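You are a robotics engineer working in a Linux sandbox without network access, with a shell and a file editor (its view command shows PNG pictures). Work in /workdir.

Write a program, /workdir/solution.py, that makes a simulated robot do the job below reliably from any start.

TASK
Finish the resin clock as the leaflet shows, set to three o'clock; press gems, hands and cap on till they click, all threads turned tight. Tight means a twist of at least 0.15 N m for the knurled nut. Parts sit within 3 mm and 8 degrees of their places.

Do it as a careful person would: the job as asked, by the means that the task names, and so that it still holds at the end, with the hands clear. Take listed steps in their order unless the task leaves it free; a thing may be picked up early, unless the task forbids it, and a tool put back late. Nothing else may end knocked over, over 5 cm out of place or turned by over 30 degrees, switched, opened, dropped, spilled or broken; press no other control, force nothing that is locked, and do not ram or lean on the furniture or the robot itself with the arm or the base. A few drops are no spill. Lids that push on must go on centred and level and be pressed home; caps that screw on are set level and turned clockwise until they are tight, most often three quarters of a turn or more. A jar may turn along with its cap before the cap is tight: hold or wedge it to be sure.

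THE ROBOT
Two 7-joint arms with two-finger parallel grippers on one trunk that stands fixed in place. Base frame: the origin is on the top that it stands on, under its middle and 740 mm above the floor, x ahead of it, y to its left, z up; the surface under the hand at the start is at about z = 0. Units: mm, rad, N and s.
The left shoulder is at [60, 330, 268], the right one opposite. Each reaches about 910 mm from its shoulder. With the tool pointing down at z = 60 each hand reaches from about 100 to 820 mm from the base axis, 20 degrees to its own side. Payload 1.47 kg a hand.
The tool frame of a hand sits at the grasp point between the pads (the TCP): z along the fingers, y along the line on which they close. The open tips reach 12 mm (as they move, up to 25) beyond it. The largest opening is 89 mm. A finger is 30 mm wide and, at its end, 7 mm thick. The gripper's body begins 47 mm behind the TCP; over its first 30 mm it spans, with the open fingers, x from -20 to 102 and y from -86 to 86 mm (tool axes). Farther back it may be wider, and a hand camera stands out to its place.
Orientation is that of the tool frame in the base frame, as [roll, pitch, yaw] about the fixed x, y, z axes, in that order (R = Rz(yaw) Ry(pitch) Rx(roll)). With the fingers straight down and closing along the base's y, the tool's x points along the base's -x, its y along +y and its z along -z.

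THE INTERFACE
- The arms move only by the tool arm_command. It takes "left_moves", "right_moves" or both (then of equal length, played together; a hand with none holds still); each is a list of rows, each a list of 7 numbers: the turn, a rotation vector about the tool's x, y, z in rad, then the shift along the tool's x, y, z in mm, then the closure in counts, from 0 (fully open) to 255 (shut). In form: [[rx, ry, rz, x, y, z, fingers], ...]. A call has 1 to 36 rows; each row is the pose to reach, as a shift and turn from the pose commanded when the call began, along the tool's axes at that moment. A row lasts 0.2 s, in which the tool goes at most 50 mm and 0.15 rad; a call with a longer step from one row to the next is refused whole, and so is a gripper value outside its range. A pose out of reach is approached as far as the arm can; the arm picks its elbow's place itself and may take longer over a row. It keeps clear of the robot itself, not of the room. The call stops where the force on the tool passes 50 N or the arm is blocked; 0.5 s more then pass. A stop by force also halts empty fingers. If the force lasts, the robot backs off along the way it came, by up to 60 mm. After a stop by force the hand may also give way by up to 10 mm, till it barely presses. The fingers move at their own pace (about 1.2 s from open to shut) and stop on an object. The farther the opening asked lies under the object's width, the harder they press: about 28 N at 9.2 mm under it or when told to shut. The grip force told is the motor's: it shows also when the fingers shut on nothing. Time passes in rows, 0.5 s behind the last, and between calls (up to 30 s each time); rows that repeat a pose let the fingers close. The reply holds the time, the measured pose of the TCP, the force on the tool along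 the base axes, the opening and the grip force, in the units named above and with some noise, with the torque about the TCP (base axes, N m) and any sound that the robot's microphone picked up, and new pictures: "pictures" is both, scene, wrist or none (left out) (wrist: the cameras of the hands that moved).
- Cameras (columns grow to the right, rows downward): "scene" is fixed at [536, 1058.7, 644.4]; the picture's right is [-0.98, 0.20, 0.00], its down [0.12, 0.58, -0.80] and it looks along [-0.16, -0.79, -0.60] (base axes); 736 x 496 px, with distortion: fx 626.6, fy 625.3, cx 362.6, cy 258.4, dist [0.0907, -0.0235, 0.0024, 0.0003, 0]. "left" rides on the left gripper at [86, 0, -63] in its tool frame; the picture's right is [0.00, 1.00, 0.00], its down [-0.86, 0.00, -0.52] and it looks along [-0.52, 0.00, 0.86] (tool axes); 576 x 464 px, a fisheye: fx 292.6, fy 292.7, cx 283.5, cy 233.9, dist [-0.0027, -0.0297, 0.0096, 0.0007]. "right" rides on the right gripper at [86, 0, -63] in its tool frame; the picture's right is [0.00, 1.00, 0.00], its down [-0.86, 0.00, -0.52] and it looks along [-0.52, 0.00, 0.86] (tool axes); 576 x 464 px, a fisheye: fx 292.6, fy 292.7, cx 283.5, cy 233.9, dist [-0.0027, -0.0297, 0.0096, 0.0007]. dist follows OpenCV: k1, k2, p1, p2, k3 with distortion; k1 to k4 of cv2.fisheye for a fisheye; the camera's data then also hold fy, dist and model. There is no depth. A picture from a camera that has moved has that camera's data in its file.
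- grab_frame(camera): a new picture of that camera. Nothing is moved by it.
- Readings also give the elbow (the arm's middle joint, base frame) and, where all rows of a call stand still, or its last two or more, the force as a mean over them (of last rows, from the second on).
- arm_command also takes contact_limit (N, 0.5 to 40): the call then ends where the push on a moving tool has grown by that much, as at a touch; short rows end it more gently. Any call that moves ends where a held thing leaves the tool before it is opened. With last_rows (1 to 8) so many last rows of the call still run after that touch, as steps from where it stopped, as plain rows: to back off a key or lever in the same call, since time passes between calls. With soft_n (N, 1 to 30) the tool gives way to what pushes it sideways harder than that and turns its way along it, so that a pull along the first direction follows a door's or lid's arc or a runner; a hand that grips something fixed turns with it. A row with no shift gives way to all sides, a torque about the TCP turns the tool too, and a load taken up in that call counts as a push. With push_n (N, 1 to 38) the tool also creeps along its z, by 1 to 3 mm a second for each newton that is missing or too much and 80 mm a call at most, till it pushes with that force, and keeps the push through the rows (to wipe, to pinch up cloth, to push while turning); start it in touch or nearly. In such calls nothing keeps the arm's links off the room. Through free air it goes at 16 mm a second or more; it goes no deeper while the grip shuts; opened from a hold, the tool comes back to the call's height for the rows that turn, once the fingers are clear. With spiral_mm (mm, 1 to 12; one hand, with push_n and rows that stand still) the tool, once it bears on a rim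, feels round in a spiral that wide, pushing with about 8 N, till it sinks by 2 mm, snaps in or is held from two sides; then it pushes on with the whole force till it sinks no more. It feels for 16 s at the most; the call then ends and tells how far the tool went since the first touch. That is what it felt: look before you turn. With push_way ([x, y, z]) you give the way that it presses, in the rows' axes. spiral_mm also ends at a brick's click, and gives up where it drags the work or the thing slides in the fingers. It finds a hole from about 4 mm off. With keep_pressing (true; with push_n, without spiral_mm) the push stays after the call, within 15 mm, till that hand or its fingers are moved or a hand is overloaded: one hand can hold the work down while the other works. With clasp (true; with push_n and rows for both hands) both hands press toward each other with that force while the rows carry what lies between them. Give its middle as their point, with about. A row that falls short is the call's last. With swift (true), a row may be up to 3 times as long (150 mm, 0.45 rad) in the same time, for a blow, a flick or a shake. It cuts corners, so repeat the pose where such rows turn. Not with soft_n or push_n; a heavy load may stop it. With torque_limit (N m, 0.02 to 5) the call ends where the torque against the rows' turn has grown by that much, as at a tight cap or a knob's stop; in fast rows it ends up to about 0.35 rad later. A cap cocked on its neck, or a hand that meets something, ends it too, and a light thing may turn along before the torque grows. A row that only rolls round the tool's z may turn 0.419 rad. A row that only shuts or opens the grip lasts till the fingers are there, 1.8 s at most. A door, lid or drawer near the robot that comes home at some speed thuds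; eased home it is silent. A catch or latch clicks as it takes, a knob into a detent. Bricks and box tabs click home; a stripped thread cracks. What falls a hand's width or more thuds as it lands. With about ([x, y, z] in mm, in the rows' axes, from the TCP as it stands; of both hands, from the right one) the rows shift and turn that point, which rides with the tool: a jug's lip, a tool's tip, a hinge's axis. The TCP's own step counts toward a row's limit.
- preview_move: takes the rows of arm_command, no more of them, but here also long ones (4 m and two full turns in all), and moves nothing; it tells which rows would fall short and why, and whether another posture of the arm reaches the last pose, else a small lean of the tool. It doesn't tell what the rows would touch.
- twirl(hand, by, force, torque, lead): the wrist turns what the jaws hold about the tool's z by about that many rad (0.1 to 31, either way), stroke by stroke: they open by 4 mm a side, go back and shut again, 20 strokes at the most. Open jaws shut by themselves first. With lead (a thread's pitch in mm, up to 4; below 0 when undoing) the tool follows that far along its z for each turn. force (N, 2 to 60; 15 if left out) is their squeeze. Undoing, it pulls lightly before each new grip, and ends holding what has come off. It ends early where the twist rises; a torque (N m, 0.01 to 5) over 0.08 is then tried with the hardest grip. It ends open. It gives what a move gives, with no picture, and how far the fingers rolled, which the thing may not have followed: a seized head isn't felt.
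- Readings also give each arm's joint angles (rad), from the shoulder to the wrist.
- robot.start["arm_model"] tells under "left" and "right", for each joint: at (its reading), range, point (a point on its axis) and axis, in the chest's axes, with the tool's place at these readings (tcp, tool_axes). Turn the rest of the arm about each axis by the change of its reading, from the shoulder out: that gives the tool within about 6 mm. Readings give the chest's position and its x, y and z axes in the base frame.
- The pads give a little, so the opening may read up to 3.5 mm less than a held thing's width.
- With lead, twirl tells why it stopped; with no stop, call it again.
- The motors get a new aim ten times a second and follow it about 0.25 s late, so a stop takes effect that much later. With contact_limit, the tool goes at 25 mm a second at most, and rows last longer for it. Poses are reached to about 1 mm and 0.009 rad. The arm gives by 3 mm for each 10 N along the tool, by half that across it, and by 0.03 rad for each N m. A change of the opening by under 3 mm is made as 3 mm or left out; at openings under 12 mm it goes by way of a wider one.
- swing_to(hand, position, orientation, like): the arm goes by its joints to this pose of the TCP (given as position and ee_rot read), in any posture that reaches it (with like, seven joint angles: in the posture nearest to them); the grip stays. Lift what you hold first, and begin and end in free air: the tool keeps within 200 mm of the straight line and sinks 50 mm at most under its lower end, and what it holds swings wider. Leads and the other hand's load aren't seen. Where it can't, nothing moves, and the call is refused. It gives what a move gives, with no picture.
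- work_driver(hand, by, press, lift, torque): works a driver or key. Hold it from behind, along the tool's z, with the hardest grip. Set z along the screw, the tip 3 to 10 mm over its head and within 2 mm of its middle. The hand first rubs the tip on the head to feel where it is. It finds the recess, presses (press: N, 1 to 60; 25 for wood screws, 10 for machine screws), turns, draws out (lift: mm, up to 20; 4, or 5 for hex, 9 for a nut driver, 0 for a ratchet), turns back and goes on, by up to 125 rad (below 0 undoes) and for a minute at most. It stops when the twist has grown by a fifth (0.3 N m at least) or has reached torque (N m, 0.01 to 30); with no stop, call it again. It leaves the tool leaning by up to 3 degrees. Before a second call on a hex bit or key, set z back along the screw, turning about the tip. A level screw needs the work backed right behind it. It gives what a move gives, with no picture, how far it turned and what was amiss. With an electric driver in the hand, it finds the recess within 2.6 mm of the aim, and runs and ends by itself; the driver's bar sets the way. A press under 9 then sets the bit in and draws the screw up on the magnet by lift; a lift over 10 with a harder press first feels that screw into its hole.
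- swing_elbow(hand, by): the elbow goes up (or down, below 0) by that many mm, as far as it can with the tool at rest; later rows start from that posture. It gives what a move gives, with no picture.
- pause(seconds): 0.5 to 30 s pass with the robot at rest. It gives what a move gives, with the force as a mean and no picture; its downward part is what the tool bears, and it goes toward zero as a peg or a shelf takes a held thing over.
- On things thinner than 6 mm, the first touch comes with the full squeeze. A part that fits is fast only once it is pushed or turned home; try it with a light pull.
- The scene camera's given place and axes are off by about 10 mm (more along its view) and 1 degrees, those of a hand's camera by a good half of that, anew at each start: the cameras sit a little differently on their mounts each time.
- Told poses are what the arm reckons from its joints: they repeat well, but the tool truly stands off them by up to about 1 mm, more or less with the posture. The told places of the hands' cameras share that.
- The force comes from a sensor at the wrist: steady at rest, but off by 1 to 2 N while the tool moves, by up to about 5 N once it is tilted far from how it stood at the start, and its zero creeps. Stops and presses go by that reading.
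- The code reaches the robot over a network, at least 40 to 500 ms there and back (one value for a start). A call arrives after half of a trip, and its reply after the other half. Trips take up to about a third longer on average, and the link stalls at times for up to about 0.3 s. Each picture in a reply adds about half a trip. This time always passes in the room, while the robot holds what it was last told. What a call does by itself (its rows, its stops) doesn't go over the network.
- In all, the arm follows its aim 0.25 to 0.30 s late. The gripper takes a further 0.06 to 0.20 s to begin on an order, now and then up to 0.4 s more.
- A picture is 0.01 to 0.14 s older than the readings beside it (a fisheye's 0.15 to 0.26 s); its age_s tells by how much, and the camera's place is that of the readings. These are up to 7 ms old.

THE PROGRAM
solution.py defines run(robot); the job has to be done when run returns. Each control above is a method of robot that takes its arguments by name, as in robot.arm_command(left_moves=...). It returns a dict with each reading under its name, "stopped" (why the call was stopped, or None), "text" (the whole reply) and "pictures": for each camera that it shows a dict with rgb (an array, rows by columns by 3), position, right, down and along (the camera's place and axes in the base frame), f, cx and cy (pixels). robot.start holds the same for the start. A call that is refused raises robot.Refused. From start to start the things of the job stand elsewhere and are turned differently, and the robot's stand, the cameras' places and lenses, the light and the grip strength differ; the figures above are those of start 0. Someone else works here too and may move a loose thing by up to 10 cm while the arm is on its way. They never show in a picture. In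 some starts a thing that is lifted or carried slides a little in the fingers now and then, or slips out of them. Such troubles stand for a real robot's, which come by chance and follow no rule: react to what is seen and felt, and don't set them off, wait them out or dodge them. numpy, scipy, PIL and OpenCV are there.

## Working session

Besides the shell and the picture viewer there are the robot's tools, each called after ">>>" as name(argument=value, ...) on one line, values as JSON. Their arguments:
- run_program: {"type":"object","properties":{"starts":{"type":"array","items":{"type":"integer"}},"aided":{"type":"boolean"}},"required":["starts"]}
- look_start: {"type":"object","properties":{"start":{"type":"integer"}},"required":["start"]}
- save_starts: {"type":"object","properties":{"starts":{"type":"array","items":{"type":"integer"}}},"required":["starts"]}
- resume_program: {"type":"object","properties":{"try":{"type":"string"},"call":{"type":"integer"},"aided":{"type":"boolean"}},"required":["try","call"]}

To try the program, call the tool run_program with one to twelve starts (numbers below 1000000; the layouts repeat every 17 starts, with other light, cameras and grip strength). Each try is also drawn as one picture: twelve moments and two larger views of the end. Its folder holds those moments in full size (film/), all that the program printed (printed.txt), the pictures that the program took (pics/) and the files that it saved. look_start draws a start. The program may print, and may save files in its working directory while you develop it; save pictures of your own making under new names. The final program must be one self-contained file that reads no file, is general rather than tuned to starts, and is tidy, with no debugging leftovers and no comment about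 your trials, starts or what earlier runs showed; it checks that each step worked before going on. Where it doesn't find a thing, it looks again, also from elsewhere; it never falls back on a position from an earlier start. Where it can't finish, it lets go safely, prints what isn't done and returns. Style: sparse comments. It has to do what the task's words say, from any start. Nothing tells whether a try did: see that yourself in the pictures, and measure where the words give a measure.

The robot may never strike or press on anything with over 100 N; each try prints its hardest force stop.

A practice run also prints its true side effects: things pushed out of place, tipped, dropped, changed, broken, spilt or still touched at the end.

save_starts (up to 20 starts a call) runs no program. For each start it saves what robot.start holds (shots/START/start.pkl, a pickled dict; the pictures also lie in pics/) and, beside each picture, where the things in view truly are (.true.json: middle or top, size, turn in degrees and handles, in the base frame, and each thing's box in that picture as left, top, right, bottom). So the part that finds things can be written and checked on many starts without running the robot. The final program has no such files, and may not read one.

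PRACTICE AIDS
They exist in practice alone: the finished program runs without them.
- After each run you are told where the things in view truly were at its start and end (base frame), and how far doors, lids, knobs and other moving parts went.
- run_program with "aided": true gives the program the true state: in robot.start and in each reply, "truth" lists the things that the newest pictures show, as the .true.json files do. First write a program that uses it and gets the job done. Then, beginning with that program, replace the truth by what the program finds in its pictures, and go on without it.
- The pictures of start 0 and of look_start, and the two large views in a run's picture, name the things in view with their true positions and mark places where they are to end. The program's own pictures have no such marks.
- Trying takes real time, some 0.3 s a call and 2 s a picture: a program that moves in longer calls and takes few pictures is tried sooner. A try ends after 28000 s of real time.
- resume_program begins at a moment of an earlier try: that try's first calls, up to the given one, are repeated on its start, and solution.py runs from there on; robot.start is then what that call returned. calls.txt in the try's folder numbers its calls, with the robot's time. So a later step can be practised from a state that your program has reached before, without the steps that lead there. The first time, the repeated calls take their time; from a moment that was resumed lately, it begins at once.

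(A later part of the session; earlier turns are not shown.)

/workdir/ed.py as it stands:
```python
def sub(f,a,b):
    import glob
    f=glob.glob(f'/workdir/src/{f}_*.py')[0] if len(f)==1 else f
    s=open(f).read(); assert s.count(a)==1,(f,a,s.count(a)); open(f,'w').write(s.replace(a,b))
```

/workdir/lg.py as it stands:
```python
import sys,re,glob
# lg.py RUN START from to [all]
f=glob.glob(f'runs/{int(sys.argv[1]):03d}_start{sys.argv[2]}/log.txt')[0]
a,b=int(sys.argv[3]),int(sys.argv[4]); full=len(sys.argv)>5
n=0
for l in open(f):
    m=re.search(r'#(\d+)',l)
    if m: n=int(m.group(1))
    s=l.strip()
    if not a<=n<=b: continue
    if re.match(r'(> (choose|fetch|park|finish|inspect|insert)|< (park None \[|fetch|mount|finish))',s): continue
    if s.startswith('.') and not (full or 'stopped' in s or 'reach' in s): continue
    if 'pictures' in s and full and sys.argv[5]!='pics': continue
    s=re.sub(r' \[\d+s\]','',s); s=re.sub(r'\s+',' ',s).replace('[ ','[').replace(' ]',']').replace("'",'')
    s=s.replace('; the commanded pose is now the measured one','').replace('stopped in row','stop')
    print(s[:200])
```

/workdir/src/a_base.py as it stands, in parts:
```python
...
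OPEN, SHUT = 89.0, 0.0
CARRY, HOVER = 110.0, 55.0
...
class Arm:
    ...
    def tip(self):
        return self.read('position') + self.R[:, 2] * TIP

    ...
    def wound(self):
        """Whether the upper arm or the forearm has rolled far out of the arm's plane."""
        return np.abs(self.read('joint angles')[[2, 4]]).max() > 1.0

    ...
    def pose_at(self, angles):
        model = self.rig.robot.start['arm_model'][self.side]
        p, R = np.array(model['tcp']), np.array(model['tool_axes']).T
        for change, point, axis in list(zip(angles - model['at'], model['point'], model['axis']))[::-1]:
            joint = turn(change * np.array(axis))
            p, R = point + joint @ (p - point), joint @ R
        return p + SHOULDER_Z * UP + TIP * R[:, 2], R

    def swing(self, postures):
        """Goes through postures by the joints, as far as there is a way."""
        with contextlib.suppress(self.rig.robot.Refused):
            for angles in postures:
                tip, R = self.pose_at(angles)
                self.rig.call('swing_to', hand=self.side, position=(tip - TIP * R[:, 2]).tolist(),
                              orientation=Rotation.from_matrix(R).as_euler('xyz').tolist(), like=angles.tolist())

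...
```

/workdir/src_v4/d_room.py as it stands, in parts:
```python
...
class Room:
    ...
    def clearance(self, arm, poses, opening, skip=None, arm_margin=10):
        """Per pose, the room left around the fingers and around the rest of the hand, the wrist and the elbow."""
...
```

```bash
cd /workdir; python3 - <<'EOF'
from ed import sub
sub('e','''            poses = [arm.pose_at(angles) for angles in postures]
            if np.min(self.room.clearance(arm, poses, OPEN)) > 10 and min(tip[2] for tip, _ in poses) > CARRY:
                arm.swing(postures)
''','''            arm.swing(postures[-1:])
            poses = [arm.pose_at(angles) for angles in postures]
            if arm.wound() and np.min(self.room.clearance(arm, poses, OPEN)) > 20 and min(tip[2] for tip, _ in poses) > CARRY:
                arm.swing(postures)
''')
EOF
python3 build.py debug; cat src/b_dial.py src/c_parts.py
```

```text
def plane(middle, half, step, z):
    """Points of a level square; rows run along x and columns along y."""
    s = np.arange(-half, half + step / 2, step)
    x, y = np.meshgrid(middle[0] + s, middle[1] + s, indexing='ij')
    return np.stack([x, y, np.full_like(x, z)], -1)


def match(views, points, quality, pattern, size, yaws):
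    """The frame in which a pattern (right, up -> weight) best fits a quality of the colours at the points."""
    votes, weights = np.zeros(points.shape[:2]), np.zeros(points.shape[:2])
    for view in views:
        steep = (view.p[2] - points[..., 2]) / norm(points - view.p)
        weight = view.shows(points) * ramp(steep, 0.3, 0.9) ** 2
        votes += weight * quality(view, points)
        weights += weight
    seen = (votes / (weights + 0.02)).astype(np.float32)
    patch = plane([0, 0], size, norm(points[0, 1] - points[0, 0]), 0)
    best, frame = 0.3, None
    for yaw in yaws:
        kernel = pattern(*np.moveaxis(Frame(0, 0, yaw).local(patch), -1, 0)[:2])
        score = cv2.filter2D(seen, -1, kernel / kernel.clip(0).sum(), borderType=cv2.BORDER_CONSTANT)
        cell = np.unravel_index(score.argmax(), score.shape)
        if score[cell] > best:
            best, frame = score[cell], Frame(*points[cell][:2], yaw)
    return frame


def rough_dial(views):
    """Matches the dial's half of blue sea."""
    def blue(view, points):
        rgb = view.sample(points, cv2.GaussianBlur(view.rgb, (0, 0), 1.2)).astype(float)
        return ramp((rgb[..., 2] - rgb[..., 0]) / (rgb.max(-1) + 10), 0.1, 0.25)

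    def sea(right, up):
        radius = np.hypot(right, up)
        return np.where((radius < DIAL_R) & (up < 9), 1.0, -0.7 * (radius < 150))

    return match(views, plane([400, 0], 700, 5.0, DIAL_Z), blue, sea, 150, around(72))


def dark_spots(view, middle, half=150):
    """Pixels at the centres of hole-sized dark spots at the dial's height."""
    step = 0.5
    points = plane(middle, half, step, DIAL_Z)
    level = view.sample(points, view.rgb.max(-1)).astype(np.float32)
    ground = cv2.morphologyEx(cv2.GaussianBlur(level, (0, 0), 1.5), cv2.MORPH_CLOSE, np.ones((25, 25), np.uint8))
    labels, _ = ndimage.label(cv2.GaussianBlur(level, (0, 0), 1) < 0.55 * ground)
    spots = []
    for i, box in enumerate(ndimage.find_objects(labels), 1):
        blob = points[box][labels[box] == i]
        if 12 < len(blob) * step ** 2 < 60 and np.ptp(blob, axis=0).max() < 10 and view.shows(blob).all():
            spots.append(view.project(blob.mean(0)))
    return np.array(spots).reshape(-1, 2)


def ring_of_holes(spots, guess):
    """The hours and indices of the spots that form a ring of holes, turned as near to the guess as they allow."""
    z = spots[:, 0] + 1j * spots[:, 1]
    best, found = 4.5, None
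    for (a, b), steps in itertools.product(itertools.permutations(z, 2), range(2, 7)):
        spoke = (a - b) / (1 - np.exp(1j * steps * np.pi / 6))
        if 0.8 < abs(spoke) / HOLE_R < 1.2:
            yaw = guess.yaw + wrap(np.angle(spoke) - guess.yaw, np.pi / 6)
            misses = np.abs((a - spoke + abs(spoke) * np.exp(1j * (yaw - around(12))))[:, None] - z)
            score = ramp(misses.min(1), 12, 3).sum()
            if score > best:
                hours = np.flatnonzero(misses.min(1) < 10)
                best, found = score, (hours, misses.argmin(1)[hours])
    return found


def calibrate(views, guess):
    """The camera's mount and the dial's frame from views of the holes, or None if they disagree."""
    sightings = []
    for view in views:
        pixels = dark_spots(view, guess.centre)
        ring = ring_of_holes(view.hit(pixels, DIAL_Z), guess)
        if ring:
            sightings.append((view.picture, ring[0], pixels[ring[1]]))
    if len(sightings) < 4:
        return None

    def errors(x):
        holes = Frame(*x[6:]).holes()
        return np.concatenate([(View(picture, x[:6]).project(holes[hours]) - pixels).ravel()
                               for picture, hours, pixels in sightings] + [x[:3] / 40, x[3:6] / 0.08])

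    x = np.r_[np.zeros(6), guess.centre[:2], guess.yaw]
    for loss, scale in (('soft_l1', 5.0), ('cauchy', 0.7)):
        fit = least_squares(errors, x, loss=loss, f_scale=scale, x_scale=[1, 1, 1, 0.005, 0.005, 0.005, 1, 1, 0.01])
        x = fit.x
    return (x[:6], Frame(*x[6:])) if np.median(np.abs(fit.fun)) < 0.8 else None


PALETTE = {
    'wood': [(170, 146, 128), (147, 119, 98), (127, 96, 67), (118, 85, 54), (95, 69, 49), (99, 67, 39), (70, 48, 32)],
    'holder': [(218, 192, 150), (184, 155, 110)],
    'clock': [(151, 163, 152), (116, 130, 116), (66, 76, 62), (122, 186, 191), (42, 143, 165), (28, 89, 128), (54, 109, 139)],
    'white': [(211, 210, 212), (165, 162, 160)],
    'black': [(14, 8, 5), (36, 24, 16), (34, 31, 29), (53, 48, 45), (82, 79, 79), (115, 112, 113)],
    'red': [(98, 25, 16), (143, 52, 48), (165, 35, 36), (200, 105, 105)],
    'orange': [(167, 91, 40), (171, 86, 24), (187, 93, 15), (105, 46, 10), (215, 130, 65)],
    'purple': [(107, 54, 135), (92, 57, 106), (50, 24, 52), (165, 130, 190)],
    'green': [(38, 61, 18), (51, 130, 53), (69, 116, 61), (120, 170, 120)],
    'pink': [(185, 111, 134), (207, 139, 162), (235, 195, 210), (75, 34, 38)],
    'brass': [(178, 138, 42), (124, 86, 15), (93, 61, 11), (52, 27, 2), (227, 214, 136), (255, 250, 180)]}
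GROUNDS = ('wood', 'holder', 'clock')


def hue(rgb):
    r, g, b = np.moveaxis(np.log(np.asarray(rgb, np.float32) + 10), -1, 0)
    return np.stack([r - g, b - g, (r + g + b) / 9], -1)


def hues(view, points):
    return hue(view.sample(points, cv2.GaussianBlur(view.rgb, (0, 0), 0.6)) * view.balance)


def colours(view, points):
    """For each colour of the palette, how likely it is that the view shows it at the points."""
    seen = hues(view, points).reshape(-1, 3)
    misses = np.array([cdist(seen, hue(shades)).min(1) for shades in PALETTE.values()], np.float32)
    weights = np.exp((misses.min(0) - misses) / 0.03)
    return dict(zip(PALETTE, (weights / weights.sum(0)).reshape(-1, *points.shape[:2])))


def lathe(*profile, sides=12):
    return np.array([radius * heading(angle) + z * UP for radius, z in profile for angle in around(sides)])


def slab(height, *outline):
    return np.array([(x, side * y, z) for x, y in outline for side in (1, -1) for z in (0, height)], float)


class Kind:
    """A sort of part: convex pieces around an upright axis, and the tilts at which it can come to rest."""

    def __init__(self, name, colour, pieces, width, middle, depth, tilts=(0,), yaws=(0,), blade=(), squat=False):
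        self.name, self.colour, self.width, self.middle, self.depth = name, colour, width, middle, depth
        self.hulls, self.yaws = [ConvexHull(piece) for piece in pieces], yaws
        self.blade, self.bladed, self.glossy = blade, len(blade) > 0, name == 'black gem'
        self.bore, self.squat = lathe((2.4, 0)) if name == 'cap' else None, squat
        self.rests = [(tilt, 0.0) for tilt in np.radians(tilts)] + [(np.pi / 2, np.pi / 2), (np.pi / 2, -np.pi / 2)] * self.bladed
        self.vertices = np.vstack(pieces)
        self.height, self.length = self.vertices[:, 2].max(), self.vertices[:, 0].max()
        along = np.arange(14, self.length, 10) if self.bladed else ()
        self.spheres = np.array([(0, 0, middle, width / 2 + 1), *((x, 0, 0, 6) for x in along)], float)

    def facings(self, tilt):
        """The yaws to try at a tilt."""
        return self.yaws if len(self.yaws) > 1 or np.sin(tilt) < 0.01 else around(8)


def gem(colour, r, tilts):
    pieces = [lathe((r, 8), (r, 17), (r * 0.55, 21)), lathe((2.7, 0), (3.5, 1), (3.5, 8), sides=8)]
    return Kind(f'{colour} gem', colour, pieces, 2 * r, 12.5, 2.0, tilts)


def hand(name, overturned, *outline):
    return Kind(name, 'black', [lathe((8, 0), (8, 9)), slab(1.5, *outline)], 16, 4.5, 2.0, (0, overturned), around(36), outline)


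GEMS = {'black': gem('black', 11, (0, 45, 90, 141, 180)),
        **{colour: gem(colour, 9, (0, 53, 90, 135, 180)) for colour in ('red', 'orange', 'purple', 'green')}}
PETAL = slab(8, (0, 0), (16, 6.6), (21.5, 2), (22.5, 0))
ROSETTE = Kind('rosette', 'pink', [PETAL @ turn(UP * angle) for angle in around(8)], 43, 4, 2.5, yaws=around(32)[:4])
NUT = Kind('nut', 'brass', [lathe((12, 0), (12, 9), sides=16)], 24, 4.5, 1.2, (0, 90), squat=True)
HOUR_HAND = hand('hour hand', 171, (6, 3.4), (40, 7.3), (56, 0))
MINUTE_HAND = hand('minute hand', 174, (6, 3.4), (57.5, 5), (80, 0))
CAP = Kind('cap', 'brass', [lathe((7, 0), (7, 9.5), (5, 12), (1, 13))], 14, 6, 3.5, (0, 90, 132, 170), squat=True)
KINDS = [*GEMS.values(), ROSETTE, NUT, HOUR_HAND, MINUTE_HAND, CAP]

SPINDLE_AND_SUN = [lathe((5, DIAL_Z), (4, 51), (2, SPINDLE_TOP)), lathe((15, 0), (15, 1)) + [35, 47, DIAL_Z]]
LEAFLET = [(slab(2, (-35, 30), (35, 30)) + [right, up, 0]) @ turn([-slope, 0, 0])
           for slope, rows in ((0, 3), (np.pi / 3, 5)) for up in 30 + 60 * np.arange(rows) for right in range(-175, 176, 70)]
CAMERA_STAND = [lathe((46, 0), (46, 70)), slab(38, (-95, 24), (0, 24)) + 70 * UP, slab(38, (0, 24), (68, 24)) + 70 * UP,
                *(lathe((18, z), (18, z + 60)) + [-5, -3, 0] for z in range(100, 400, 60))]


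class Part:
    """A part at rest on a floor, placed by the middle of its body."""

    def __init__(self, kind, x, y, yaw, tilt, floor, spin=0.0):
        self.kind, self.yaw, self.tilt, self.floor, self.spin = kind, yaw, tilt, floor, spin
        self.R = attitude(yaw, tilt, spin)
        lift = kind.middle * self.R[2, 2] - (kind.vertices @ self.R[2]).min()
        self.middle = np.array([x, y, floor + lift])
        self.foot = self.middle - kind.middle * self.R[:, 2]
        self.score = self.match = self.margin = 0.0

    def shifted(self, dx, dy, dyaw):
        return Part(self.kind, self.middle[0] + dx, self.middle[1] + dy, self.yaw + dyaw, self.tilt, self.floor, self.spin)

    def overturned(self):
        part = Part(self.kind, *self.middle[:2], self.yaw + np.pi, np.pi - self.tilt, self.floor)
        part.score, part.match = self.score, self.match
        return part

    def lowered(self, tilt):
        """A hand that stands on its point, let down about that point to another tilt."""
        far_end = [self.kind.length, 0, -self.kind.middle]
        return Part(self.kind, *(self.middle + (self.R - attitude(self.yaw, tilt)) @ far_end)[:2], self.yaw, tilt, self.floor)

    def pieces(self):
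        return [self.foot + hull.points @ self.R.T for hull in self.kind.hulls]

    def spheres(self):
        return np.c_[self.foot + self.kind.spheres[:, :3] @ self.R.T, self.kind.spheres[:, 3]]

    def covers(self, place):
        spheres = self.spheres()
        return np.any(apart(spheres, place) < spheres[:, 3] + 3)

    def nears(self, other):
        mine, theirs = self.spheres(), other.spheres()
        return np.any(cdist(mine[:, :2], theirs[:, :2]) < mine[:, 3:] + theirs[:, 3] + 15)

    def plausible(self):
        return self.match > 0.42 and self.score > 6


class Patch:
    """What one view says for and against a kind of part on a level square."""

    def __init__(self, view, place, kind):
        half = 16 + 1.1 * kind.length
        self.eye, self.z, self.step = view.p, place[2], 0.2 + half / 200
        points = plane(place, half, self.step, self.z)
        self.corner = points[0, 0, :2]
        share, seen, self.shown = colours(view, points), hues(view, points), view.shows(points)
        paper = cv2.morphologyEx(share['white'], cv2.MORPH_OPEN, np.ones((round(13 / self.step),) * 2))
        ground, glint = sum(share[name] for name in GROUNDS) + 0.5 * paper, share['white'] - paper
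        change = seen - np.median(seen[ground >= np.median(ground)], 0)
        own = share[kind.colour]
        if kind.glossy:
            own = own * ramp(seen[..., 0] - seen[..., 1], 0.45, 0.25)
            evidence = 2 * own + glint * 1.5 - 1
            dark = ramp(-change[..., 2], 0.03, 0.2)
            shade = 0.5 * dark * (1 - own) - 0.5 * (own + glint) - 0.3 * (1 - dark)
        else:
            unlike = np.maximum(ramp(norm(change), 0, 0.4), glint)
            evidence = own - ground + 4 * (unlike - cv2.GaussianBlur(unlike, (0, 0), 1.5 / self.step))
            pits = cv2.morphologyEx(seen[..., 2], cv2.MORPH_BLACKHAT, np.ones((round(7 / self.step),) * 2))
            shade = evidence + 4 * ramp(pits, 0.02, 0.15) - 1.5
        self.own, self.glint, self.evidence, self.shade = (np.float32(a * self.shown) for a in (own, glint, evidence, shade))

    def cells(self, part, points):
        """Where points of a part fall on the square, in sixteenths of a cell."""
        rays = part.foot + points @ part.R.T - self.eye
        cast = (self.eye + rays * ((self.z - self.eye[2]) / rays[:, 2:]))[:, :2]
        return ((cast - self.corner)[:, ::-1] * 16 / self.step).round().astype(np.int32)

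    def outline(self, part):
        """2 where the part shows its own colour, 1 in the cap's bore and where a black gem mirrors the table."""
        mask = np.zeros(self.own.shape, np.uint8)
        sight = unit(self.eye - part.middle)
        for hull in part.kind.hulls[::1 if sight @ part.R[:, 2] < 0 else -1]:
            cells = self.cells(part, hull.points)
            cv2.fillConvexPoly(mask, cv2.convexHull(cells), 1 if part.kind.glossy else 2, shift=4)
            if part.kind.glossy:
                normals = hull.equations[:, :3] @ part.R.T
                facing = normals @ sight
                cv2.fillPoly(mask, cells[hull.simplices[(facing > 0) & (2 * facing * normals[:, 2] > sight[2])]], 2, shift=4)
        if part.kind.bore is not None and sight @ part.R[:, 2] < -0.1:
            cv2.fillConvexPoly(mask, self.cells(part, part.kind.bore), 1, shift=4)
        return mask

    def score(self, part):
        mask = self.outline(part)
        return float(self.evidence[mask == 2].sum() + self.shade[mask == 1].sum()) * self.step ** 2

    def match(self, part):
        """How fully the colour fills the part's outline and leaves its surroundings free."""
        mask = self.outline(part)
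        rim = (cv2.dilate(mask, np.ones((3, 3)), iterations=round(4 / self.step)) > 0) & (mask == 0)
        filled = (self.own + self.glint)[mask == 2].sum() / max(self.shown[mask == 2].sum(), 0.75 * np.sum(mask == 2), 1)
        return filled - cv2.mean(self.own, np.uint8(rim))[0]


def polish(part, patches, steps):
    def scored(trial):
        trial.score = np.mean([patch.score(trial) for patch in patches])
        return trial

    moves = [(1, 0, 0), (0, 1, 0)] + [(0, 0, 1 / part.kind.length)] * (len(part.kind.facings(part.tilt)) > 1)
    part = scored(part)
    for step in steps:
        for _ in range(6):
            best = max((scored(part.shifted(*np.multiply(move, s))) for move in moves for s in (step, -step)),
                       key=lambda trial: trial.score)
            if best.score <= part.score:
                break
            part = best
    return part


def identify(views, place, kinds, floors, upright=False):
    """The part of one of the kinds (all of a colour) that best explains what the views show near a place."""
    fits = []
    for kind in kinds:
        patches = [Patch(view, place, kind) for view in views]
        for (tilt, spin), floor in itertools.product(kind.rests[:1 if upright and kind is not NUT else None], floors):
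            trials = [Part(kind, *(place - x * attitude(yaw, tilt, spin)[:, 0])[:2], yaw, tilt, floor, spin)
                      for yaw in kind.facings(tilt) for x in kind.spheres[:, 0]]
            trials = [polish(trial, patches, () if kind.bladed else (3,)) for trial in trials]
            trials.sort(key=lambda trial: -trial.score)
            part = max((polish(trial, patches, (3, 1.5, 0.7, 0.3)) for trial in trials[:3]), key=lambda trial: trial.score)
            part.match = np.mean([patch.match(part) for patch in patches])
            part.score = part.score * (np.clip(part.match, 0.1, 0.6) / 0.6 if upright else 1) + 6 * (tilt == 0)
            fits.append(part)
    best, *others = sorted(fits, key=lambda part: -part.score)
    best.margin = (best.score - others[0].score) * len(views) if others else np.inf
    return best


def pieces_of(parts):
    return [piece for part in parts for piece in part.pieces()]


def alike(colour):
    return [kind for kind in KINDS if kind.colour == colour]
```

>>> run_program(starts=[44,45,46,47,48,49,50,52,55,62], aided=true)

```text
start 44: the program ran to its end; ended at 1697 s after 959 calls; force stops 0; side effects: none; picture: runs/045_start44/film.png
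truly, at the start (base frame, mm): pink rosette middle [505.0, -558.0, 4.0], turned -90.0 degrees; red gem middle [315.0, 84.0, 11.0], turned 81.0 degrees; red gem middle [396.0, 62.0, 11.0], turned -19.0 degrees; black gem middle [234.0, 109.0, 11.0], turned -172.0 degrees; orange gem middle [70.0, 106.0, 11.0], turned 92.0 degrees; orange gem middle [354.0, -22.0, 11.0], turned 122.0 degrees; black gem middle [195.0, -66.0, 17.0], turned -29.0 degrees; green gem middle [184.0, -250.0, 11.0], turned 88.0 degrees; green gem middle [262.0, -129.0, 11.0], turned 34.0 degrees; black gem middle [94.0, -170.0, 11.0], turned 134.0 degrees; purple gem middle [310.0, -35.0, 11.0], turned -4.0 degrees; purple gem middle [281.0, 22.0, 11.0], turned -149.0 degrees; black gem middle [267.0, -365.0, 11.0], turned 25.0 degrees; knurled nut middle [608.0, -469.0, 5.0], turned 145.0 degrees; hour hand middle [720.0, -484.0, 5.0], turned 65.0 degrees; minute hand middle [611.0, -312.0, 5.0], turned 74.0 degrees
truly, at the end (base frame, mm): pink rosette middle [375.0, -220.0, 36.0], turned 89.0 degrees; red gem middle [466.0, -245.0, 35.0], turned -70.0 degrees; red gem middle [467.0, -196.0, 35.0], turned 25.0 degrees; black gem middle [309.0, -151.0, 35.0], turned -35.0 degrees; orange gem middle [349.0, -310.0, 35.0], turned -104.0 degrees; orange gem middle [398.0, -311.0, 35.0], turned 136.0 degrees; black gem middle [307.0, -285.0, 35.0], turned 41.0 degrees; green gem middle [283.0, -242.0, 35.0], turned 70.0 degrees; green gem middle [284.0, -193.0, 35.0], turned 108.0 degrees; black gem middle [441.0, -287.0, 35.0], turned 74.0 degrees; purple gem middle [401.0, -127.0, 35.0], turned -157.0 degrees; purple gem middle [352.0, -127.0, 35.0], turned 60.0 degrees; black gem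 middle [443.0, -153.0, 35.0], turned 69.0 degrees; knurled nut middle [375.0, -219.0, 44.0], turned -42.0 degrees; hour hand middle [392.0, -236.0, 56.0], turned -44.0 degrees; minute hand middle [401.0, -194.0, 65.0], turned -46.0 degrees
events search take- swing- wound search recover set_down swing+ swing- swing+ set_down set_down align calls 802 1666s

start 45: the program ran to its end; ended at 2009 s after 1012 calls; force stops 0; side effects: none; picture: runs/045_start45/film.png
truly, at the start (base frame, mm): pink rosette middle [547.0, -402.0, 4.0], turned -93.0 degrees; red gem middle [481.0, 9.0, 11.0], turned -79.0 degrees; red gem middle [338.0, -66.0, 11.0], turned 31.0 degrees; black gem middle [462.0, 134.0, 11.0], turned -33.0 degrees; orange gem middle [85.0, -93.0, 11.0], turned -160.0 degrees; orange gem middle [189.0, 133.0, 11.0], turned -13.0 degrees; black gem middle [181.0, 78.0, 11.0], turned 68.0 degrees; green gem middle [352.0, 194.0, 11.0], turned -174.0 degrees; green gem middle [69.0, -46.0, 11.0], turned -179.0 degrees; black gem middle [443.0, -35.0, 11.0], turned -4.0 degrees; purple gem middle [69.0, -139.0, 11.0], turned 126.0 degrees; purple gem middle [405.0, 112.0, 11.0], turned 44.0 degrees; black gem middle [470.0, 207.0, 11.0], turned 95.0 degrees; knurled nut middle [361.0, -549.0, 5.0], turned -69.0 degrees; hour hand middle [300.0, -564.0, 5.0], turned -38.0 degrees; minute hand middle [142.0, -164.0, 5.0], turned 42.0 degrees
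truly, at the end (base frame, mm): pink rosette middle [310.0, -220.0, 36.0], turned 89.0 degrees; red gem middle [391.0, -269.0, 35.0], turned 114.0 degrees; red gem middle [356.0, -303.0, 35.0], turned 120.0 degrees; black gem middle [308.0, -315.0, 35.0], turned 146.0 degrees; orange gem middle [261.0, -301.0, 35.0], turned 78.0 degrees; orange gem middle [227.0, -266.0, 35.0], turned 90.0 degrees; black gem middle [312.0, -125.0, 35.0], turned 120.0 degrees; green gem middle [264.0, -137.0, 35.0], turned 49.0 degrees; green gem middle [229.0, -171.0, 35.0], turned -71.0 degrees; black gem middle [405.0, -222.0, 35.0], turned -171.0 degrees; purple gem middle [359.0, -139.0, 35.0], turned -40.0 degrees; purple gem middle [393.0, -174.0, 35.0], turned -108.0 degrees; black gem middle [215.0, -218.0, 35.0], turned 167.0 degrees; knurled nut middle [310.0, -220.0, 44.0], turned 136.0 degrees; hour hand middle [310.0, -244.0, 56.0], turned -90.0 degrees; minute hand middle [346.0, -219.0, 65.0], turned -89.0 degrees
events search take- set_down swing+ set_down set_down swing+ insert- insert- set_down mount set_down calls 857 1844s

start 46: the program ran to its end; ended at 1492 s after 791 calls; force stops 0; side effects: none; picture: runs/045_start46/film.png
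truly, at the start (base frame, mm): pink rosette middle [477.0, -366.0, 4.0], turned 74.0 degrees; red gem middle [136.0, -163.0, 11.0], turned -23.0 degrees; red gem middle [284.0, 53.0, 11.0], turned -152.0 degrees; black gem middle [234.0, -403.0, 11.0], turned 77.0 degrees; orange gem middle [186.0, 80.0, 11.0], turned -149.0 degrees; orange gem middle [27.0, -90.0, 11.0], turned 42.0 degrees; black gem middle [268.0, 156.0, 11.0], turned 146.0 degrees; green gem middle [373.0, -458.0, 11.0], turned 15.0 degrees; green gem middle [366.0, 3.0, 11.0], turned 134.0 degrees; black gem middle [177.0, -320.0, 11.0], turned 7.0 degrees; purple gem middle [243.0, 83.0, 11.0], turned 133.0 degrees; purple gem middle [251.0, 15.0, 11.0], turned -2.0 degrees; black gem middle [315.0, -18.0, 11.0], turned -26.0 degrees; knurled nut middle [530.0, -298.0, 5.0], turned 158.0 degrees; hour hand middle [651.0, -342.0, 5.0], turned -19.0 degrees; minute hand middle [324.0, -553.0, 5.0], turned -121.0 degrees
truly, at the end (base frame, mm): pink rosette middle [376.0, -219.0, 36.0], turned -180.0 degrees; red gem middle [468.0, -243.0, 35.0], turned 171.0 degrees; red gem middle [467.0, -194.0, 35.0], turned 28.0 degrees; black gem middle [443.0, -286.0, 35.0], turned -118.0 degrees; orange gem middle [401.0, -311.0, 35.0], turned -90.0 degrees; orange gem middle [352.0, -311.0, 35.0], turned 86.0 degrees; black gem middle [309.0, -287.0, 35.0], turned -123.0 degrees; green gem middle [284.0, -244.0, 35.0], turned -179.0 degrees; green gem middle [284.0, -195.0, 35.0], turned -15.0 degrees; black gem middle [308.0, -152.0, 35.0], turned 85.0 degrees; purple gem middle [400.0, -127.0, 35.0], turned -17.0 degrees; purple gem middle [351.0, -127.0, 35.0], turned -167.0 degrees; black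 gem middle [443.0, -151.0, 35.0], turned -175.0 degrees; knurled nut middle [376.0, -219.0, 44.0], turned -109.0 degrees; hour hand middle [393.0, -236.0, 56.0], turned -45.0 degrees; minute hand middle [402.0, -194.0, 65.0], turned -47.0 degrees
events swing+ calls 670 1445s

start 47: the program ran to its end; ended at 2026 s after 997 calls; force stops 0; side effects: none; picture: runs/045_start47/film.png
truly, at the start (base frame, mm): pink rosette middle [165.0, 12.0, 4.0], turned -163.0 degrees; red gem middle [704.0, 314.0, 11.0], turned -98.0 degrees; red gem middle [366.0, 368.0, 11.0], turned 60.0 degrees; black gem middle [253.0, 391.0, 11.0], turned 102.0 degrees; orange gem middle [473.0, 421.0, 11.0], turned -4.0 degrees; orange gem middle [620.0, 277.0, 8.0], turned 115.0 degrees; black gem middle [605.0, 228.0, 11.0], turned -154.0 degrees; green gem middle [653.0, 303.0, 11.0], turned -4.0 degrees; green gem middle [791.0, 398.0, 11.0], turned -17.0 degrees; black gem middle [602.0, 549.0, 11.0], turned 56.0 degrees; purple gem middle [401.0, 409.0, 11.0], turned 66.0 degrees; purple gem middle [368.0, 497.0, 11.0], turned 45.0 degrees; black gem middle [337.0, 400.0, 11.0], turned 179.0 degrees; knurled nut middle [265.0, 99.0, 5.0], turned -116.0 degrees; hour hand middle [37.0, 170.0, 5.0], turned -92.0 degrees; minute hand middle [283.0, 5.0, 5.0], turned 21.0 degrees
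truly, at the end (base frame, mm): pink rosette middle [417.0, 190.0, 36.0], turned -137.0 degrees; red gem middle [439.0, 99.0, 35.0], turned 6.0 degrees; red gem middle [390.0, 100.0, 35.0], turned 163.0 degrees; black gem middle [348.0, 126.0, 35.0], turned 55.0 degrees; orange gem middle [325.0, 169.0, 35.0], turned 23.0 degrees; orange gem middle [326.0, 218.0, 35.0], turned -5.0 degrees; black gem middle [486.0, 256.0, 35.0], turned 8.0 degrees; green gem middle [444.0, 282.0, 35.0], turned 130.0 degrees; green gem middle [395.0, 283.0, 35.0], turned -3.0 degrees; black gem middle [352.0, 260.0, 35.0], turned 159.0 degrees; purple gem middle [510.0, 213.0, 35.0], turned 171.0 degrees; purple gem middle [508.0, 164.0, 35.0], turned 133.0 degrees; black gem middle [482.0, 122.0, 35.0], turned -93.0 degrees; knurled nut middle [417.0, 191.0, 44.0], turned 47.0 degrees; hour hand middle [401.0, 174.0, 56.0], turned -134.0 degrees; minute hand middle [442.0, 165.0, 65.0], turned -136.0 degrees
events set_down set_down set_down set_down swing+ set_down set_down align set_down calls 842 1915s

start 48: the program ran to its end; ended at 1682 s after 950 calls; force stops 0; side effects: none; picture: runs/045_start48/film.png
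truly, at the start (base frame, mm): pink rosette middle [447.0, -459.0, 4.0], turned -25.0 degrees; red gem middle [231.0, -112.0, 11.0], turned -16.0 degrees; red gem middle [102.0, -106.0, 11.0], turned 53.0 degrees; black gem middle [489.0, -59.0, 11.0], turned -179.0 degrees; orange gem middle [147.0, -19.0, 11.0], turned -131.0 degrees; orange gem middle [159.0, -135.0, 11.0], turned 107.0 degrees; black gem middle [507.0, 46.0, 11.0], turned -33.0 degrees; green gem middle [270.0, 141.0, 11.0], turned -44.0 degrees; green gem middle [476.0, -103.0, 11.0], turned 18.0 degrees; black gem middle [529.0, 124.0, 11.0], turned -128.0 degrees; purple gem middle [446.0, -16.0, 11.0], turned 11.0 degrees; purple gem middle [436.0, -82.0, 11.0], turned -121.0 degrees; black gem middle [160.0, -231.0, 11.0], turned -120.0 degrees; knurled nut middle [261.0, -478.0, 5.0], turned -56.0 degrees; hour hand middle [178.0, -553.0, 5.0], turned 97.0 degrees; minute hand middle [399.0, -634.0, 5.0], turned -20.0 degrees
truly, at the end (base frame, mm): pink rosette middle [361.0, -269.0, 36.0], turned 135.0 degrees; red gem middle [407.0, -353.0, 35.0], turned 164.0 degrees; red gem middle [442.0, -319.0, 35.0], turned -113.0 degrees; black gem middle [359.0, -365.0, 35.0], turned -75.0 degrees; orange gem middle [277.0, -316.0, 35.0], turned -73.0 degrees; orange gem middle [312.0, -352.0, 35.0], turned -74.0 degrees; black gem middle [265.0, -269.0, 35.0], turned 161.0 degrees; green gem middle [279.0, -221.0, 35.0], turned -15.0 degrees; green gem middle [314.0, -187.0, 35.0], turned -17.0 degrees; black gem middle [362.0, -175.0, 35.0], turned 81.0 degrees; purple gem middle [443.0, -224.0, 35.0], turned 176.0 degrees; purple gem middle [409.0, -189.0, 35.0], turned -1.0 degrees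; black gem middle [455.0, -272.0, 35.0], turned 137.0 degrees; knurled nut middle [360.0, -270.0, 44.0], turned -135.0 degrees; hour hand middle [361.0, -294.0, 56.0], turned -88.0 degrees; minute hand middle [396.0, -270.0, 65.0], turned -90.0 degrees
events set_down search recover mount search recover set_down set_down set_down take- search recover align calls 795 1636s

start 49: the program ran to its end; ended at 537 s after 280 calls; force stops 31, the hardest at 88 N; side effects: none; picture: runs/045_start49/film.png
truly, at the start (base frame, mm): pink rosette middle [141.0, -152.0, 4.0], turned -44.0 degrees; red gem middle [516.0, 78.0, 11.0], turned 143.0 degrees; red gem middle [676.0, 274.0, 11.0], turned 92.0 degrees; black gem middle [359.0, 335.0, 11.0], turned 16.0 degrees; orange gem middle [542.0, 187.0, 11.0], turned -165.0 degrees; orange gem middle [196.0, 250.0, 11.0], turned 54.0 degrees; black gem middle [595.0, 196.0, 11.0], turned -51.0 degrees; green gem middle [292.0, 361.0, 11.0], turned -42.0 degrees; green gem middle [758.0, 330.0, 11.0], turned 175.0 degrees; black gem middle [720.0, 224.0, 11.0], turned 1.0 degrees; purple gem middle [613.0, 428.0, 11.0], turned -1.0 degrees; purple gem middle [643.0, 318.0, 11.0], turned 6.0 degrees; black gem middle [242.0, 404.0, 11.0], turned 136.0 degrees; knurled nut middle [239.0, -89.0, 5.0], turned 97.0 degrees; hour hand middle [173.0, -69.0, 5.0], turned -101.0 degrees; minute hand middle [92.0, 100.0, 5.0], turned 5.0 degrees
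truly, at the end (base frame, mm): pink rosette middle [141.0, -152.0, 4.0], turned -44.0 degrees; red gem middle [676.0, 274.0, 11.0], turned 92.0 degrees; black gem middle [359.0, 335.0, 11.0], turned 16.0 degrees; orange gem middle [196.0, 250.0, 11.0], turned 54.0 degrees; green gem middle [292.0, 361.0, 11.0], turned -42.0 degrees; green gem middle [758.0, 330.0, 11.0], turned 175.0 degrees; black gem middle [720.0, 224.0, 11.0], turned 1.0 degrees; purple gem middle [613.0, 428.0, 11.0], turned -1.0 degrees; purple gem middle [643.0, 318.0, 11.0], turned 6.0 degrees; black gem middle [242.0, 404.0, 11.0], turned 136.0 degrees; knurled nut middle [239.0, -89.0, 5.0], turned 97.0 degrees; hour hand middle [173.0, -69.0, 5.0], turned -101.0 degrees; minute hand middle [92.0, 100.0, 5.0], turned 5.0 degrees; spindle cap middle [142.0, 56.0, 7.0], turned 49.0 degrees; gem holder middle [516.0, 318.0, 7.0], turned -135.0 degrees; stock box middle [161.0, -493.0, 17.0], turned -129.0 degrees
Stopped: the black gem was not found. Not done: black gem at 12, black gem at 3, black gem at 6, black gem at 9, red gem at 1, red gem at 2, orange gem at 4, orange gem at 5, purple gem at 10, purple gem at 11, green gem at 7, green gem at 8, rosette, nut, hour hand at 3, minute hand at 12, cap.
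events swing+ survey calls 197 720s

start 50: the program ran to its end; ended at 1545 s after 864 calls; force stops 0; side effects: none; picture: runs/045_start50/film.png
truly, at the start (base frame, mm): pink rosette middle [394.0, -488.0, 4.0], turned -123.0 degrees; red gem middle [256.0, 158.0, 11.0], turned 72.0 degrees; red gem middle [265.0, -115.0, 11.0], turned 176.0 degrees; black gem middle [155.0, -248.0, 11.0], turned -100.0 degrees; orange gem middle [472.0, 67.0, 11.0], turned 110.0 degrees; orange gem middle [509.0, -18.0, 11.0], turned 93.0 degrees; black gem middle [219.0, 54.0, 11.0], turned -111.0 degrees; green gem middle [113.0, -252.0, 11.0], turned -69.0 degrees; green gem middle [447.0, -47.0, 11.0], turned 62.0 degrees; black gem middle [466.0, -92.0, 11.0], turned -47.0 degrees; purple gem middle [173.0, -22.0, 11.0], turned 24.0 degrees; purple gem middle [219.0, -91.0, 11.0], turned 57.0 degrees; black gem middle [131.0, -67.0, 11.0], turned -164.0 degrees; knurled nut middle [328.0, -519.0, 5.0], turned -10.0 degrees; hour hand middle [281.0, -684.0, 5.0], turned -145.0 degrees; minute hand middle [332.0, -586.0, 5.0], turned -93.0 degrees
truly, at the end (base frame, mm): pink rosette middle [360.0, -270.0, 36.0], turned 43.0 degrees; red gem middle [405.0, -354.0, 35.0], turned -110.0 degrees; red gem middle [441.0, -320.0, 35.0], turned 129.0 degrees; black gem middle [357.0, -365.0, 35.0], turned 108.0 degrees; orange gem middle [310.0, -351.0, 35.0], turned -72.0 degrees; orange gem middle [276.0, -315.0, 35.0], turned -29.0 degrees; black gem middle [363.0, -175.0, 35.0], turned 96.0 degrees; green gem middle [279.0, -220.0, 35.0], turned -60.0 degrees; green gem middle [315.0, -186.0, 35.0], turned -165.0 degrees; black gem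 middle [455.0, -273.0, 35.0], turned 71.0 degrees; purple gem middle [444.0, -225.0, 35.0], turned 157.0 degrees; purple gem middle [410.0, -189.0, 35.0], turned -110.0 degrees; black gem middle [265.0, -267.0, 35.0], turned 14.0 degrees; knurled nut middle [360.0, -270.0, 44.0], turned 165.0 degrees; hour hand middle [360.0, -294.0, 56.0], turned -90.0 degrees; minute hand middle [396.0, -269.0, 65.0], turned -88.0 degrees
events swing+ align calls 720 1483s

start 52: the program ran to its end; ended at 1694 s after 915 calls; force stops 0; side effects: none; picture: runs/045_start52/film.png
truly, at the start (base frame, mm): pink rosette middle [426.0, -507.0, 4.0], turned 118.0 degrees; red gem middle [457.0, -25.0, 11.0], turned 90.0 degrees; red gem middle [475.0, 24.0, 11.0], turned -170.0 degrees; black gem middle [283.0, 222.0, 11.0], turned 31.0 degrees; orange gem middle [99.0, -201.0, 11.0], turned -2.0 degrees; orange gem middle [66.0, -164.0, 11.0], turned 119.0 degrees; black gem middle [244.0, 109.0, 17.0], turned -90.0 degrees; green gem middle [471.0, 145.0, 11.0], turned -116.0 degrees; green gem middle [304.0, -80.0, 11.0], turned 95.0 degrees; black gem middle [106.0, 24.0, 11.0], turned -121.0 degrees; purple gem middle [424.0, 108.0, 11.0], turned 174.0 degrees; purple gem middle [480.0, 75.0, 11.0], turned 58.0 degrees; black gem middle [103.0, -105.0, 11.0], turned -104.0 degrees; knurled nut middle [226.0, -503.0, 5.0], turned -136.0 degrees; hour hand middle [393.0, -442.0, 5.0], turned 3.0 degrees; minute hand middle [198.0, -650.0, 5.0], turned -112.0 degrees
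truly, at the end (base frame, mm): pink rosette middle [310.0, -220.0, 36.0], turned -90.0 degrees; red gem middle [392.0, -268.0, 35.0], turned -75.0 degrees; red gem middle [357.0, -303.0, 35.0], turned 10.0 degrees; black gem middle [215.0, -219.0, 35.0], turned 120.0 degrees; orange gem middle [262.0, -302.0, 35.0], turned 132.0 degrees; orange gem middle [227.0, -267.0, 35.0], turned -138.0 degrees; black gem middle [311.0, -125.0, 35.0], turned 135.0 degrees; green gem middle [228.0, -172.0, 35.0], turned 108.0 degrees; green gem middle [263.0, -137.0, 35.0], turned -131.0 degrees; black gem middle [405.0, -221.0, 35.0], turned -123.0 degrees; purple gem middle [393.0, -173.0, 35.0], turned 23.0 degrees; purple gem middle [358.0, -138.0, 35.0], turned -114.0 degrees; black gem middle [309.0, -315.0, 35.0], turned 76.0 degrees; knurled nut middle [310.0, -220.0, 44.0], turned 69.0 degrees; hour hand middle [311.0, -244.0, 56.0], turned -89.0 degrees; minute hand middle [346.0, -219.0, 65.0], turned -89.0 degrees
events search recover mount set_down swing+ set_down align set_down calls 773 1594s

start 55: the program ran to its end; ended at 1700 s after 890 calls; force stops 0; side effects: none; picture: runs/045_start55/film.png
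truly, at the start (base frame, mm): pink rosette middle [557.0, -257.0, 4.0], turned 118.0 degrees; red gem middle [84.0, -31.0, 11.0], turned -152.0 degrees; red gem middle [257.0, 90.0, 11.0], turned -46.0 degrees; black gem middle [453.0, 7.0, 11.0], turned -26.0 degrees; orange gem middle [133.0, 160.0, 11.0], turned 79.0 degrees; orange gem middle [299.0, -10.0, 9.0], turned 45.0 degrees; black gem middle [280.0, 126.0, 11.0], turned 99.0 degrees; green gem middle [138.0, -109.0, 11.0], turned -140.0 degrees; green gem middle [95.0, 203.0, 11.0], turned -127.0 degrees; black gem middle [238.0, -258.0, 11.0], turned -140.0 degrees; purple gem middle [59.0, -78.0, 11.0], turned -143.0 degrees; purple gem middle [41.0, 134.0, 11.0], turned 32.0 degrees; black gem middle [336.0, 57.0, 11.0], turned 1.0 degrees; knurled nut middle [549.0, -336.0, 5.0], turned 21.0 degrees; hour hand middle [644.0, -261.0, 5.0], turned 134.0 degrees; minute hand middle [569.0, -161.0, 5.0], turned -45.0 degrees
truly, at the end (base frame, mm): pink rosette middle [376.0, -148.0, 36.0], turned -90.0 degrees; red gem middle [467.0, -123.0, 35.0], turned 133.0 degrees; red gem middle [468.0, -173.0, 35.0], turned 164.0 degrees; black gem middle [443.0, -215.0, 35.0], turned 169.0 degrees; orange gem middle [400.0, -240.0, 35.0], turned 79.0 degrees; orange gem middle [351.0, -240.0, 35.0], turned -56.0 degrees; black gem middle [308.0, -81.0, 35.0], turned -36.0 degrees; green gem middle [284.0, -173.0, 35.0], turned 100.0 degrees; green gem middle [284.0, -124.0, 35.0], turned -70.0 degrees; black gem middle [443.0, -81.0, 35.0], turned 9.0 degrees; purple gem middle [351.0, -56.0, 35.0], turned -53.0 degrees; purple gem middle [400.0, -56.0, 35.0], turned -118.0 degrees; black gem middle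 [309.0, -215.0, 35.0], turned -149.0 degrees; knurled nut middle [376.0, -148.0, 44.0], turned -178.0 degrees; hour hand middle [393.0, -165.0, 56.0], turned -45.0 degrees; minute hand middle [402.0, -124.0, 65.0], turned -47.0 degrees
events set_down set_down swing+ calls 727 1666s

start 62: the program ran to its end; ended at 1611 s after 874 calls; force stops 0; side effects: none; picture: runs/045_start62/film.png
truly, at the start (base frame, mm): pink rosette middle [547.0, -402.0, 4.0], turned -93.0 degrees; red gem middle [481.0, 9.0, 11.0], turned -79.0 degrees; red gem middle [338.0, -66.0, 11.0], turned 31.0 degrees; black gem middle [462.0, 134.0, 11.0], turned -33.0 degrees; orange gem middle [85.0, -93.0, 11.0], turned -160.0 degrees; orange gem middle [189.0, 133.0, 11.0], turned -13.0 degrees; black gem middle [181.0, 78.0, 11.0], turned 68.0 degrees; green gem middle [352.0, 194.0, 11.0], turned -174.0 degrees; green gem middle [69.0, -46.0, 11.0], turned -179.0 degrees; black gem middle [443.0, -35.0, 11.0], turned -4.0 degrees; purple gem middle [69.0, -139.0, 11.0], turned 126.0 degrees; purple gem middle [405.0, 112.0, 11.0], turned 44.0 degrees; black gem middle [470.0, 207.0, 11.0], turned 95.0 degrees; knurled nut middle [361.0, -549.0, 5.0], turned -69.0 degrees; hour hand middle [300.0, -564.0, 5.0], turned -38.0 degrees; minute hand middle [142.0, -164.0, 5.0], turned 42.0 degrees
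truly, at the end (base frame, mm): pink rosette middle [311.0, -219.0, 36.0], turned 89.0 degrees; red gem middle [356.0, -303.0, 35.0], turned 100.0 degrees; red gem middle [391.0, -269.0, 35.0], turned 150.0 degrees; black gem middle [312.0, -125.0, 35.0], turned -168.0 degrees; orange gem middle [261.0, -301.0, 35.0], turned -102.0 degrees; orange gem middle [227.0, -266.0, 35.0], turned 90.0 degrees; black gem middle [308.0, -315.0, 35.0], turned -114.0 degrees; green gem middle [264.0, -137.0, 35.0], turned 50.0 degrees; green gem middle [229.0, -171.0, 35.0], turned -75.0 degrees; black gem middle [405.0, -222.0, 35.0], turned -171.0 degrees; purple gem middle [393.0, -174.0, 35.0], turned -69.0 degrees; purple gem middle [359.0, -139.0, 35.0], turned -107.0 degrees; black gem middle [215.0, -218.0, 35.0], turned 167.0 degrees; knurled nut middle [310.0, -220.0, 44.0], turned 137.0 degrees; hour hand middle [310.0, -244.0, 56.0], turned -90.0 degrees; minute hand middle [346.0, -219.0, 65.0], turned -89.0 degrees
events set_down calls 741 1562s
```

```bash
cd /workdir; python3 lg.py 45 49 0 75 all | head -90
```

```text
. #1 1 l [383.6 513.2 320.7] F [0. -0.1 0.4] g 88.7
. #2 3 r [457.8 64.9 320.2] F [-0.4 0.3 0.9] g 88.7
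> calibrate #2 r
. #3 6 l [409.6 490.5 304.8] F [0.2 0.1 0.2] g 88.7
. #4 10 l [436.7 466.3 290.3] F [-0.1 0.2 0.] g 88.7
. #5 13 r [402.8 102.3 306.8] F [-0.3 -0.3 0.5] g 88.7
. #6 16 r [343. 143.7 293.5] F [-0.5 0. 0.8] g 88.7
. #7 19 r [288.5 181.2 279.6] F [0.1 0. 0.3] g 88.7
. #8 20 r [288.5 181.4 280.6] F [-0.3 0.3 0.3] g 88.7
. #10 24 r [355.7 199.3 139.3] F [-0.1 -0.1 0.2] g 88.7
. #12 28 r [231.7 166.7 139.8] F [-0.5 0.1 0.5] g 88.7
. #13 30 r [220.5 163.3 139.2] F [-0.2 0.1 0.1] g 88.7
. #15 34 r [335.5 194. 140.5] F [-0.1 0.2 0.1] g 88.7
. #16 36 r [355.8 199.6 139.9] F [-0.2 0.1 0.3] g 88.7
. #18 40 r [231.6 166.2 140.5] F [-0.1 0. 0.5] g 88.7
. #19 41 r [220.6 163.2 139.3] F [-0.5 0.3 0.5] g 88.7
< calibrate 
> calibrate #20 l
. #21 46 r [270. -37.2 201.7] F [-0.4 0.7 0.7] g 88.7
. #22 50 r [319.4 -238.9 262.3] F [-0.1 -0.1 0.5] g 88.7
. #23 52 r [339.7 -329.7 290.3] F [-0.5 0. 0.3] g 88.7
. #24 55 l [516.9 165.5 289.8] F [0.1 -0.3 -0.1] g 88.7
. #25 59 l [516.8 165.9 290.8] F [0. 0.2 0.] g 88.7
. #26 62 l [345.9 119.9 280.8] F [-0.1 0.1 0.] g 88.7 e92
. #28 66 l [413.5 137.9 140.] F [0. -0.1 0.2] g 88.7
. #30 70 l [414.3 138.5 140.3] F [0. 0. 0.] g 88.7
. #31 72 l [277.2 102.8 140.2] F [0.1 0. 0.] g 88.7 e84
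. #33 76 l [413.4 137. 140.1] F [0. 0. -0.1] g 88.7
. #34 79 l [413.9 137.7 140.3] F [-0.1 -0.1 0.] g 88.7
. #36 84 l [413.6 137.8 140.2] F [-0.1 0.2 0.1] g 88.7
. #37 86 l [278.3 101.6 139.4] F [0. 0.1 0.3] g 88.7
< calibrate 
> survey #38
. #39 90 r [294.4 -420.6 288.9] F [-0.6 0.9 0.2] g 88.7 stop 6 (right hand): the force on the tool passed its limit at 60 N (the readings are from after the stop); the commanded pose is now the me
. #40 92 r [249.4 -468.9 289.9] F [-1.1 0.6 0.6] g 88.7 stop 5 (right hand): the force on the tool passed its limit at 50 N (the readings are from after the stop); the commanded pose is now the me
. #41 94 r [179.6 -534.9 290.3] F [-0.2 0.4 0.5] g 88.7 e78 stop 6 (right hand): the force on the tool passed its limit at 50 N (the readings are from after the stop); the commanded pose is now the me
. #42 96 r swing_elbow {by: 200} [179.4 -534.4 290.4] F [-0.6 0. 0.3] g 88.7
! no path [-85.3 57.4 219.7]
! no path [-133.5 37.4 196.1]
! no path [-142.7 83.4 196.1]
! no path [-85.3 57.4 219.7]
. #43 100 l [128.8 28.2 196.7] F [-0.2 0.4 -0.2] g 88.7
. #44 101 l [88.6 37.3 195.4] F [-0.1 0.1 -0.3] g 88.7
! no path [-85.3 57.4 219.7]
! no path [-133.5 37.4 196.1]
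! no path [-142.7 83.4 196.1]
! no path [-90.4 83.4 219.7]
! no path [-133.5 129.4 196.1]
! no path [-107.5 -1.6 196.1]
! no path [-85.3 57.4 219.7]
! no path [-107.5 168.4 196.1]
. #46 105 l [89.1 37.3 196.5] F [-0.2 -0.1 -0.3] g 88.7
. #48 110 r [-85.4 -651.7 289.4] F [1.9 2.3 -0.2] g 88.7 e120 stop 12 (right hand): the force on the tool passed its limit at 50 N (the readings are from after the stop); the commanded pose is now the
. #49 111 r [-130.7 -629. 285.8] F [-4.5 5.1 -2.9] g 88.7 e128 stop 4 (right hand): the force on the tool passed its limit at 82 N (the readings are from after the stop); the commanded pose is now the
. #50 114 r [11.3 -732.3 298.1] F [-0.3 0. 0.7] g 88.7
. #51 115 r swing_elbow {by: 200} [10.9 -731.9 298.] F [0. 0.1 0.7] g 88.7
. #52 118 l [122.3 -104.2 219.8] F [-0.2 0.4 0.1] g 88.7
! no reach [122.6 -103.6 219.7] 14: the arm would meet the other arm; short by 0.0 mm and 0.07 rad; another posture of the arm reaches the la
! no path [-8.1 -129.6 219.7]
. #54 123 l [120.9 -94.7 219.2] F [0.2 -0.2 0.] g 88.7 q [0.5 -0.3 0.8 2.2 0.3 1.1 -0.8] e68
. #55 126 l [118.9 -84.3 220.5] F [0.1 0.1 -0.1] g 88.7 q [0.2 -0.2 1.1 2.1 0.3 1.3 0.6]
. #56 129 l [117. -78.3 219.3] F [-0.1 0.3 -0.2] g 88.7 q [0.1 -0.5 1. 2.2 0.7 1.3 1.2] e113
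. #58 134 l [399.2 -73.5 229.9] F [-0.2 0.1 -0.1] g 88.7 q [-0.1 0.3 1.1 1.7 -0.3 1.3 1.5] e70
. #60 138 l [399.1 -73.1 230.1] F [-0.2 0.1 -0.1] g 88.7 q [-0.2 0.5 1.3 1.7 -0.5 1.3 0.2] e114
. #61 140 l swing_elbow {by: 200} [399. -72.9 230.7] F [0. 0. 0.2] g 88.7
. #62 144 l [398.7 -73.2 229.7] F [-0.2 0.1 0.] g 88.7 q [0.2 0.2 0.7 1.8 -0.2 1.2 -1.5]
. #63 146 l [398.5 -73.8 230.] F [-0.2 0.1 0.] g 88.7 q [0.2 0.2 0.8 1.7 -0.2 1.2 -2.1]
. #65 150 l [609.4 56.4 220.2] F [-0.3 -0.2 0.2] g 88.7
. #67 155 l [658.7 129.9 219.3] F [-0.4 0.4 0.1] g 88.7
. #68 156 l [671.4 151.2 220.2] F [-0.2 0.6 0.1] g 88.7
. #70 160 l [634. 322.3 231.] F [-0.1 0.2 0.] g 88.7
. #72 165 l [634. 321.2 229.9] F [0. 0.3 0.2] g 88.7
. #73 168 l [634.2 321.7 229.7] F [-0.1 0.1 0.1] g 88.7
< survey None
<orange gem [542.9 186.9 12.5] yaw 0 tilt 0 fl 0 m 0.74 s 399 mg inf>
<orange gem [238.4 -86.9 12.5] yaw 0 tilt 0 fl 0 m 0.44 s 262 mg inf>
<orange gem [142.3 56.6 12.5] yaw 0 tilt 0 fl 0 m 0.55 s 191 mg inf>
<cap [761.3 330.6 6.] yaw 0 tilt 0 fl 0 m 0.48 s 110 mg 53>
> survey #74 False
! no path [-133.5 37.4 196.1]
! no path [-85.3 57.4 219.7]
! no path [-107.5 -1.6 196.1]
! no path [-142.7 83.4 196.1]
! no path [-85.3 57.4 219.7]
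. #75 203 l [666.4 205.1 230.2] F [-0.1 0.1 0.2] g 88.7
```

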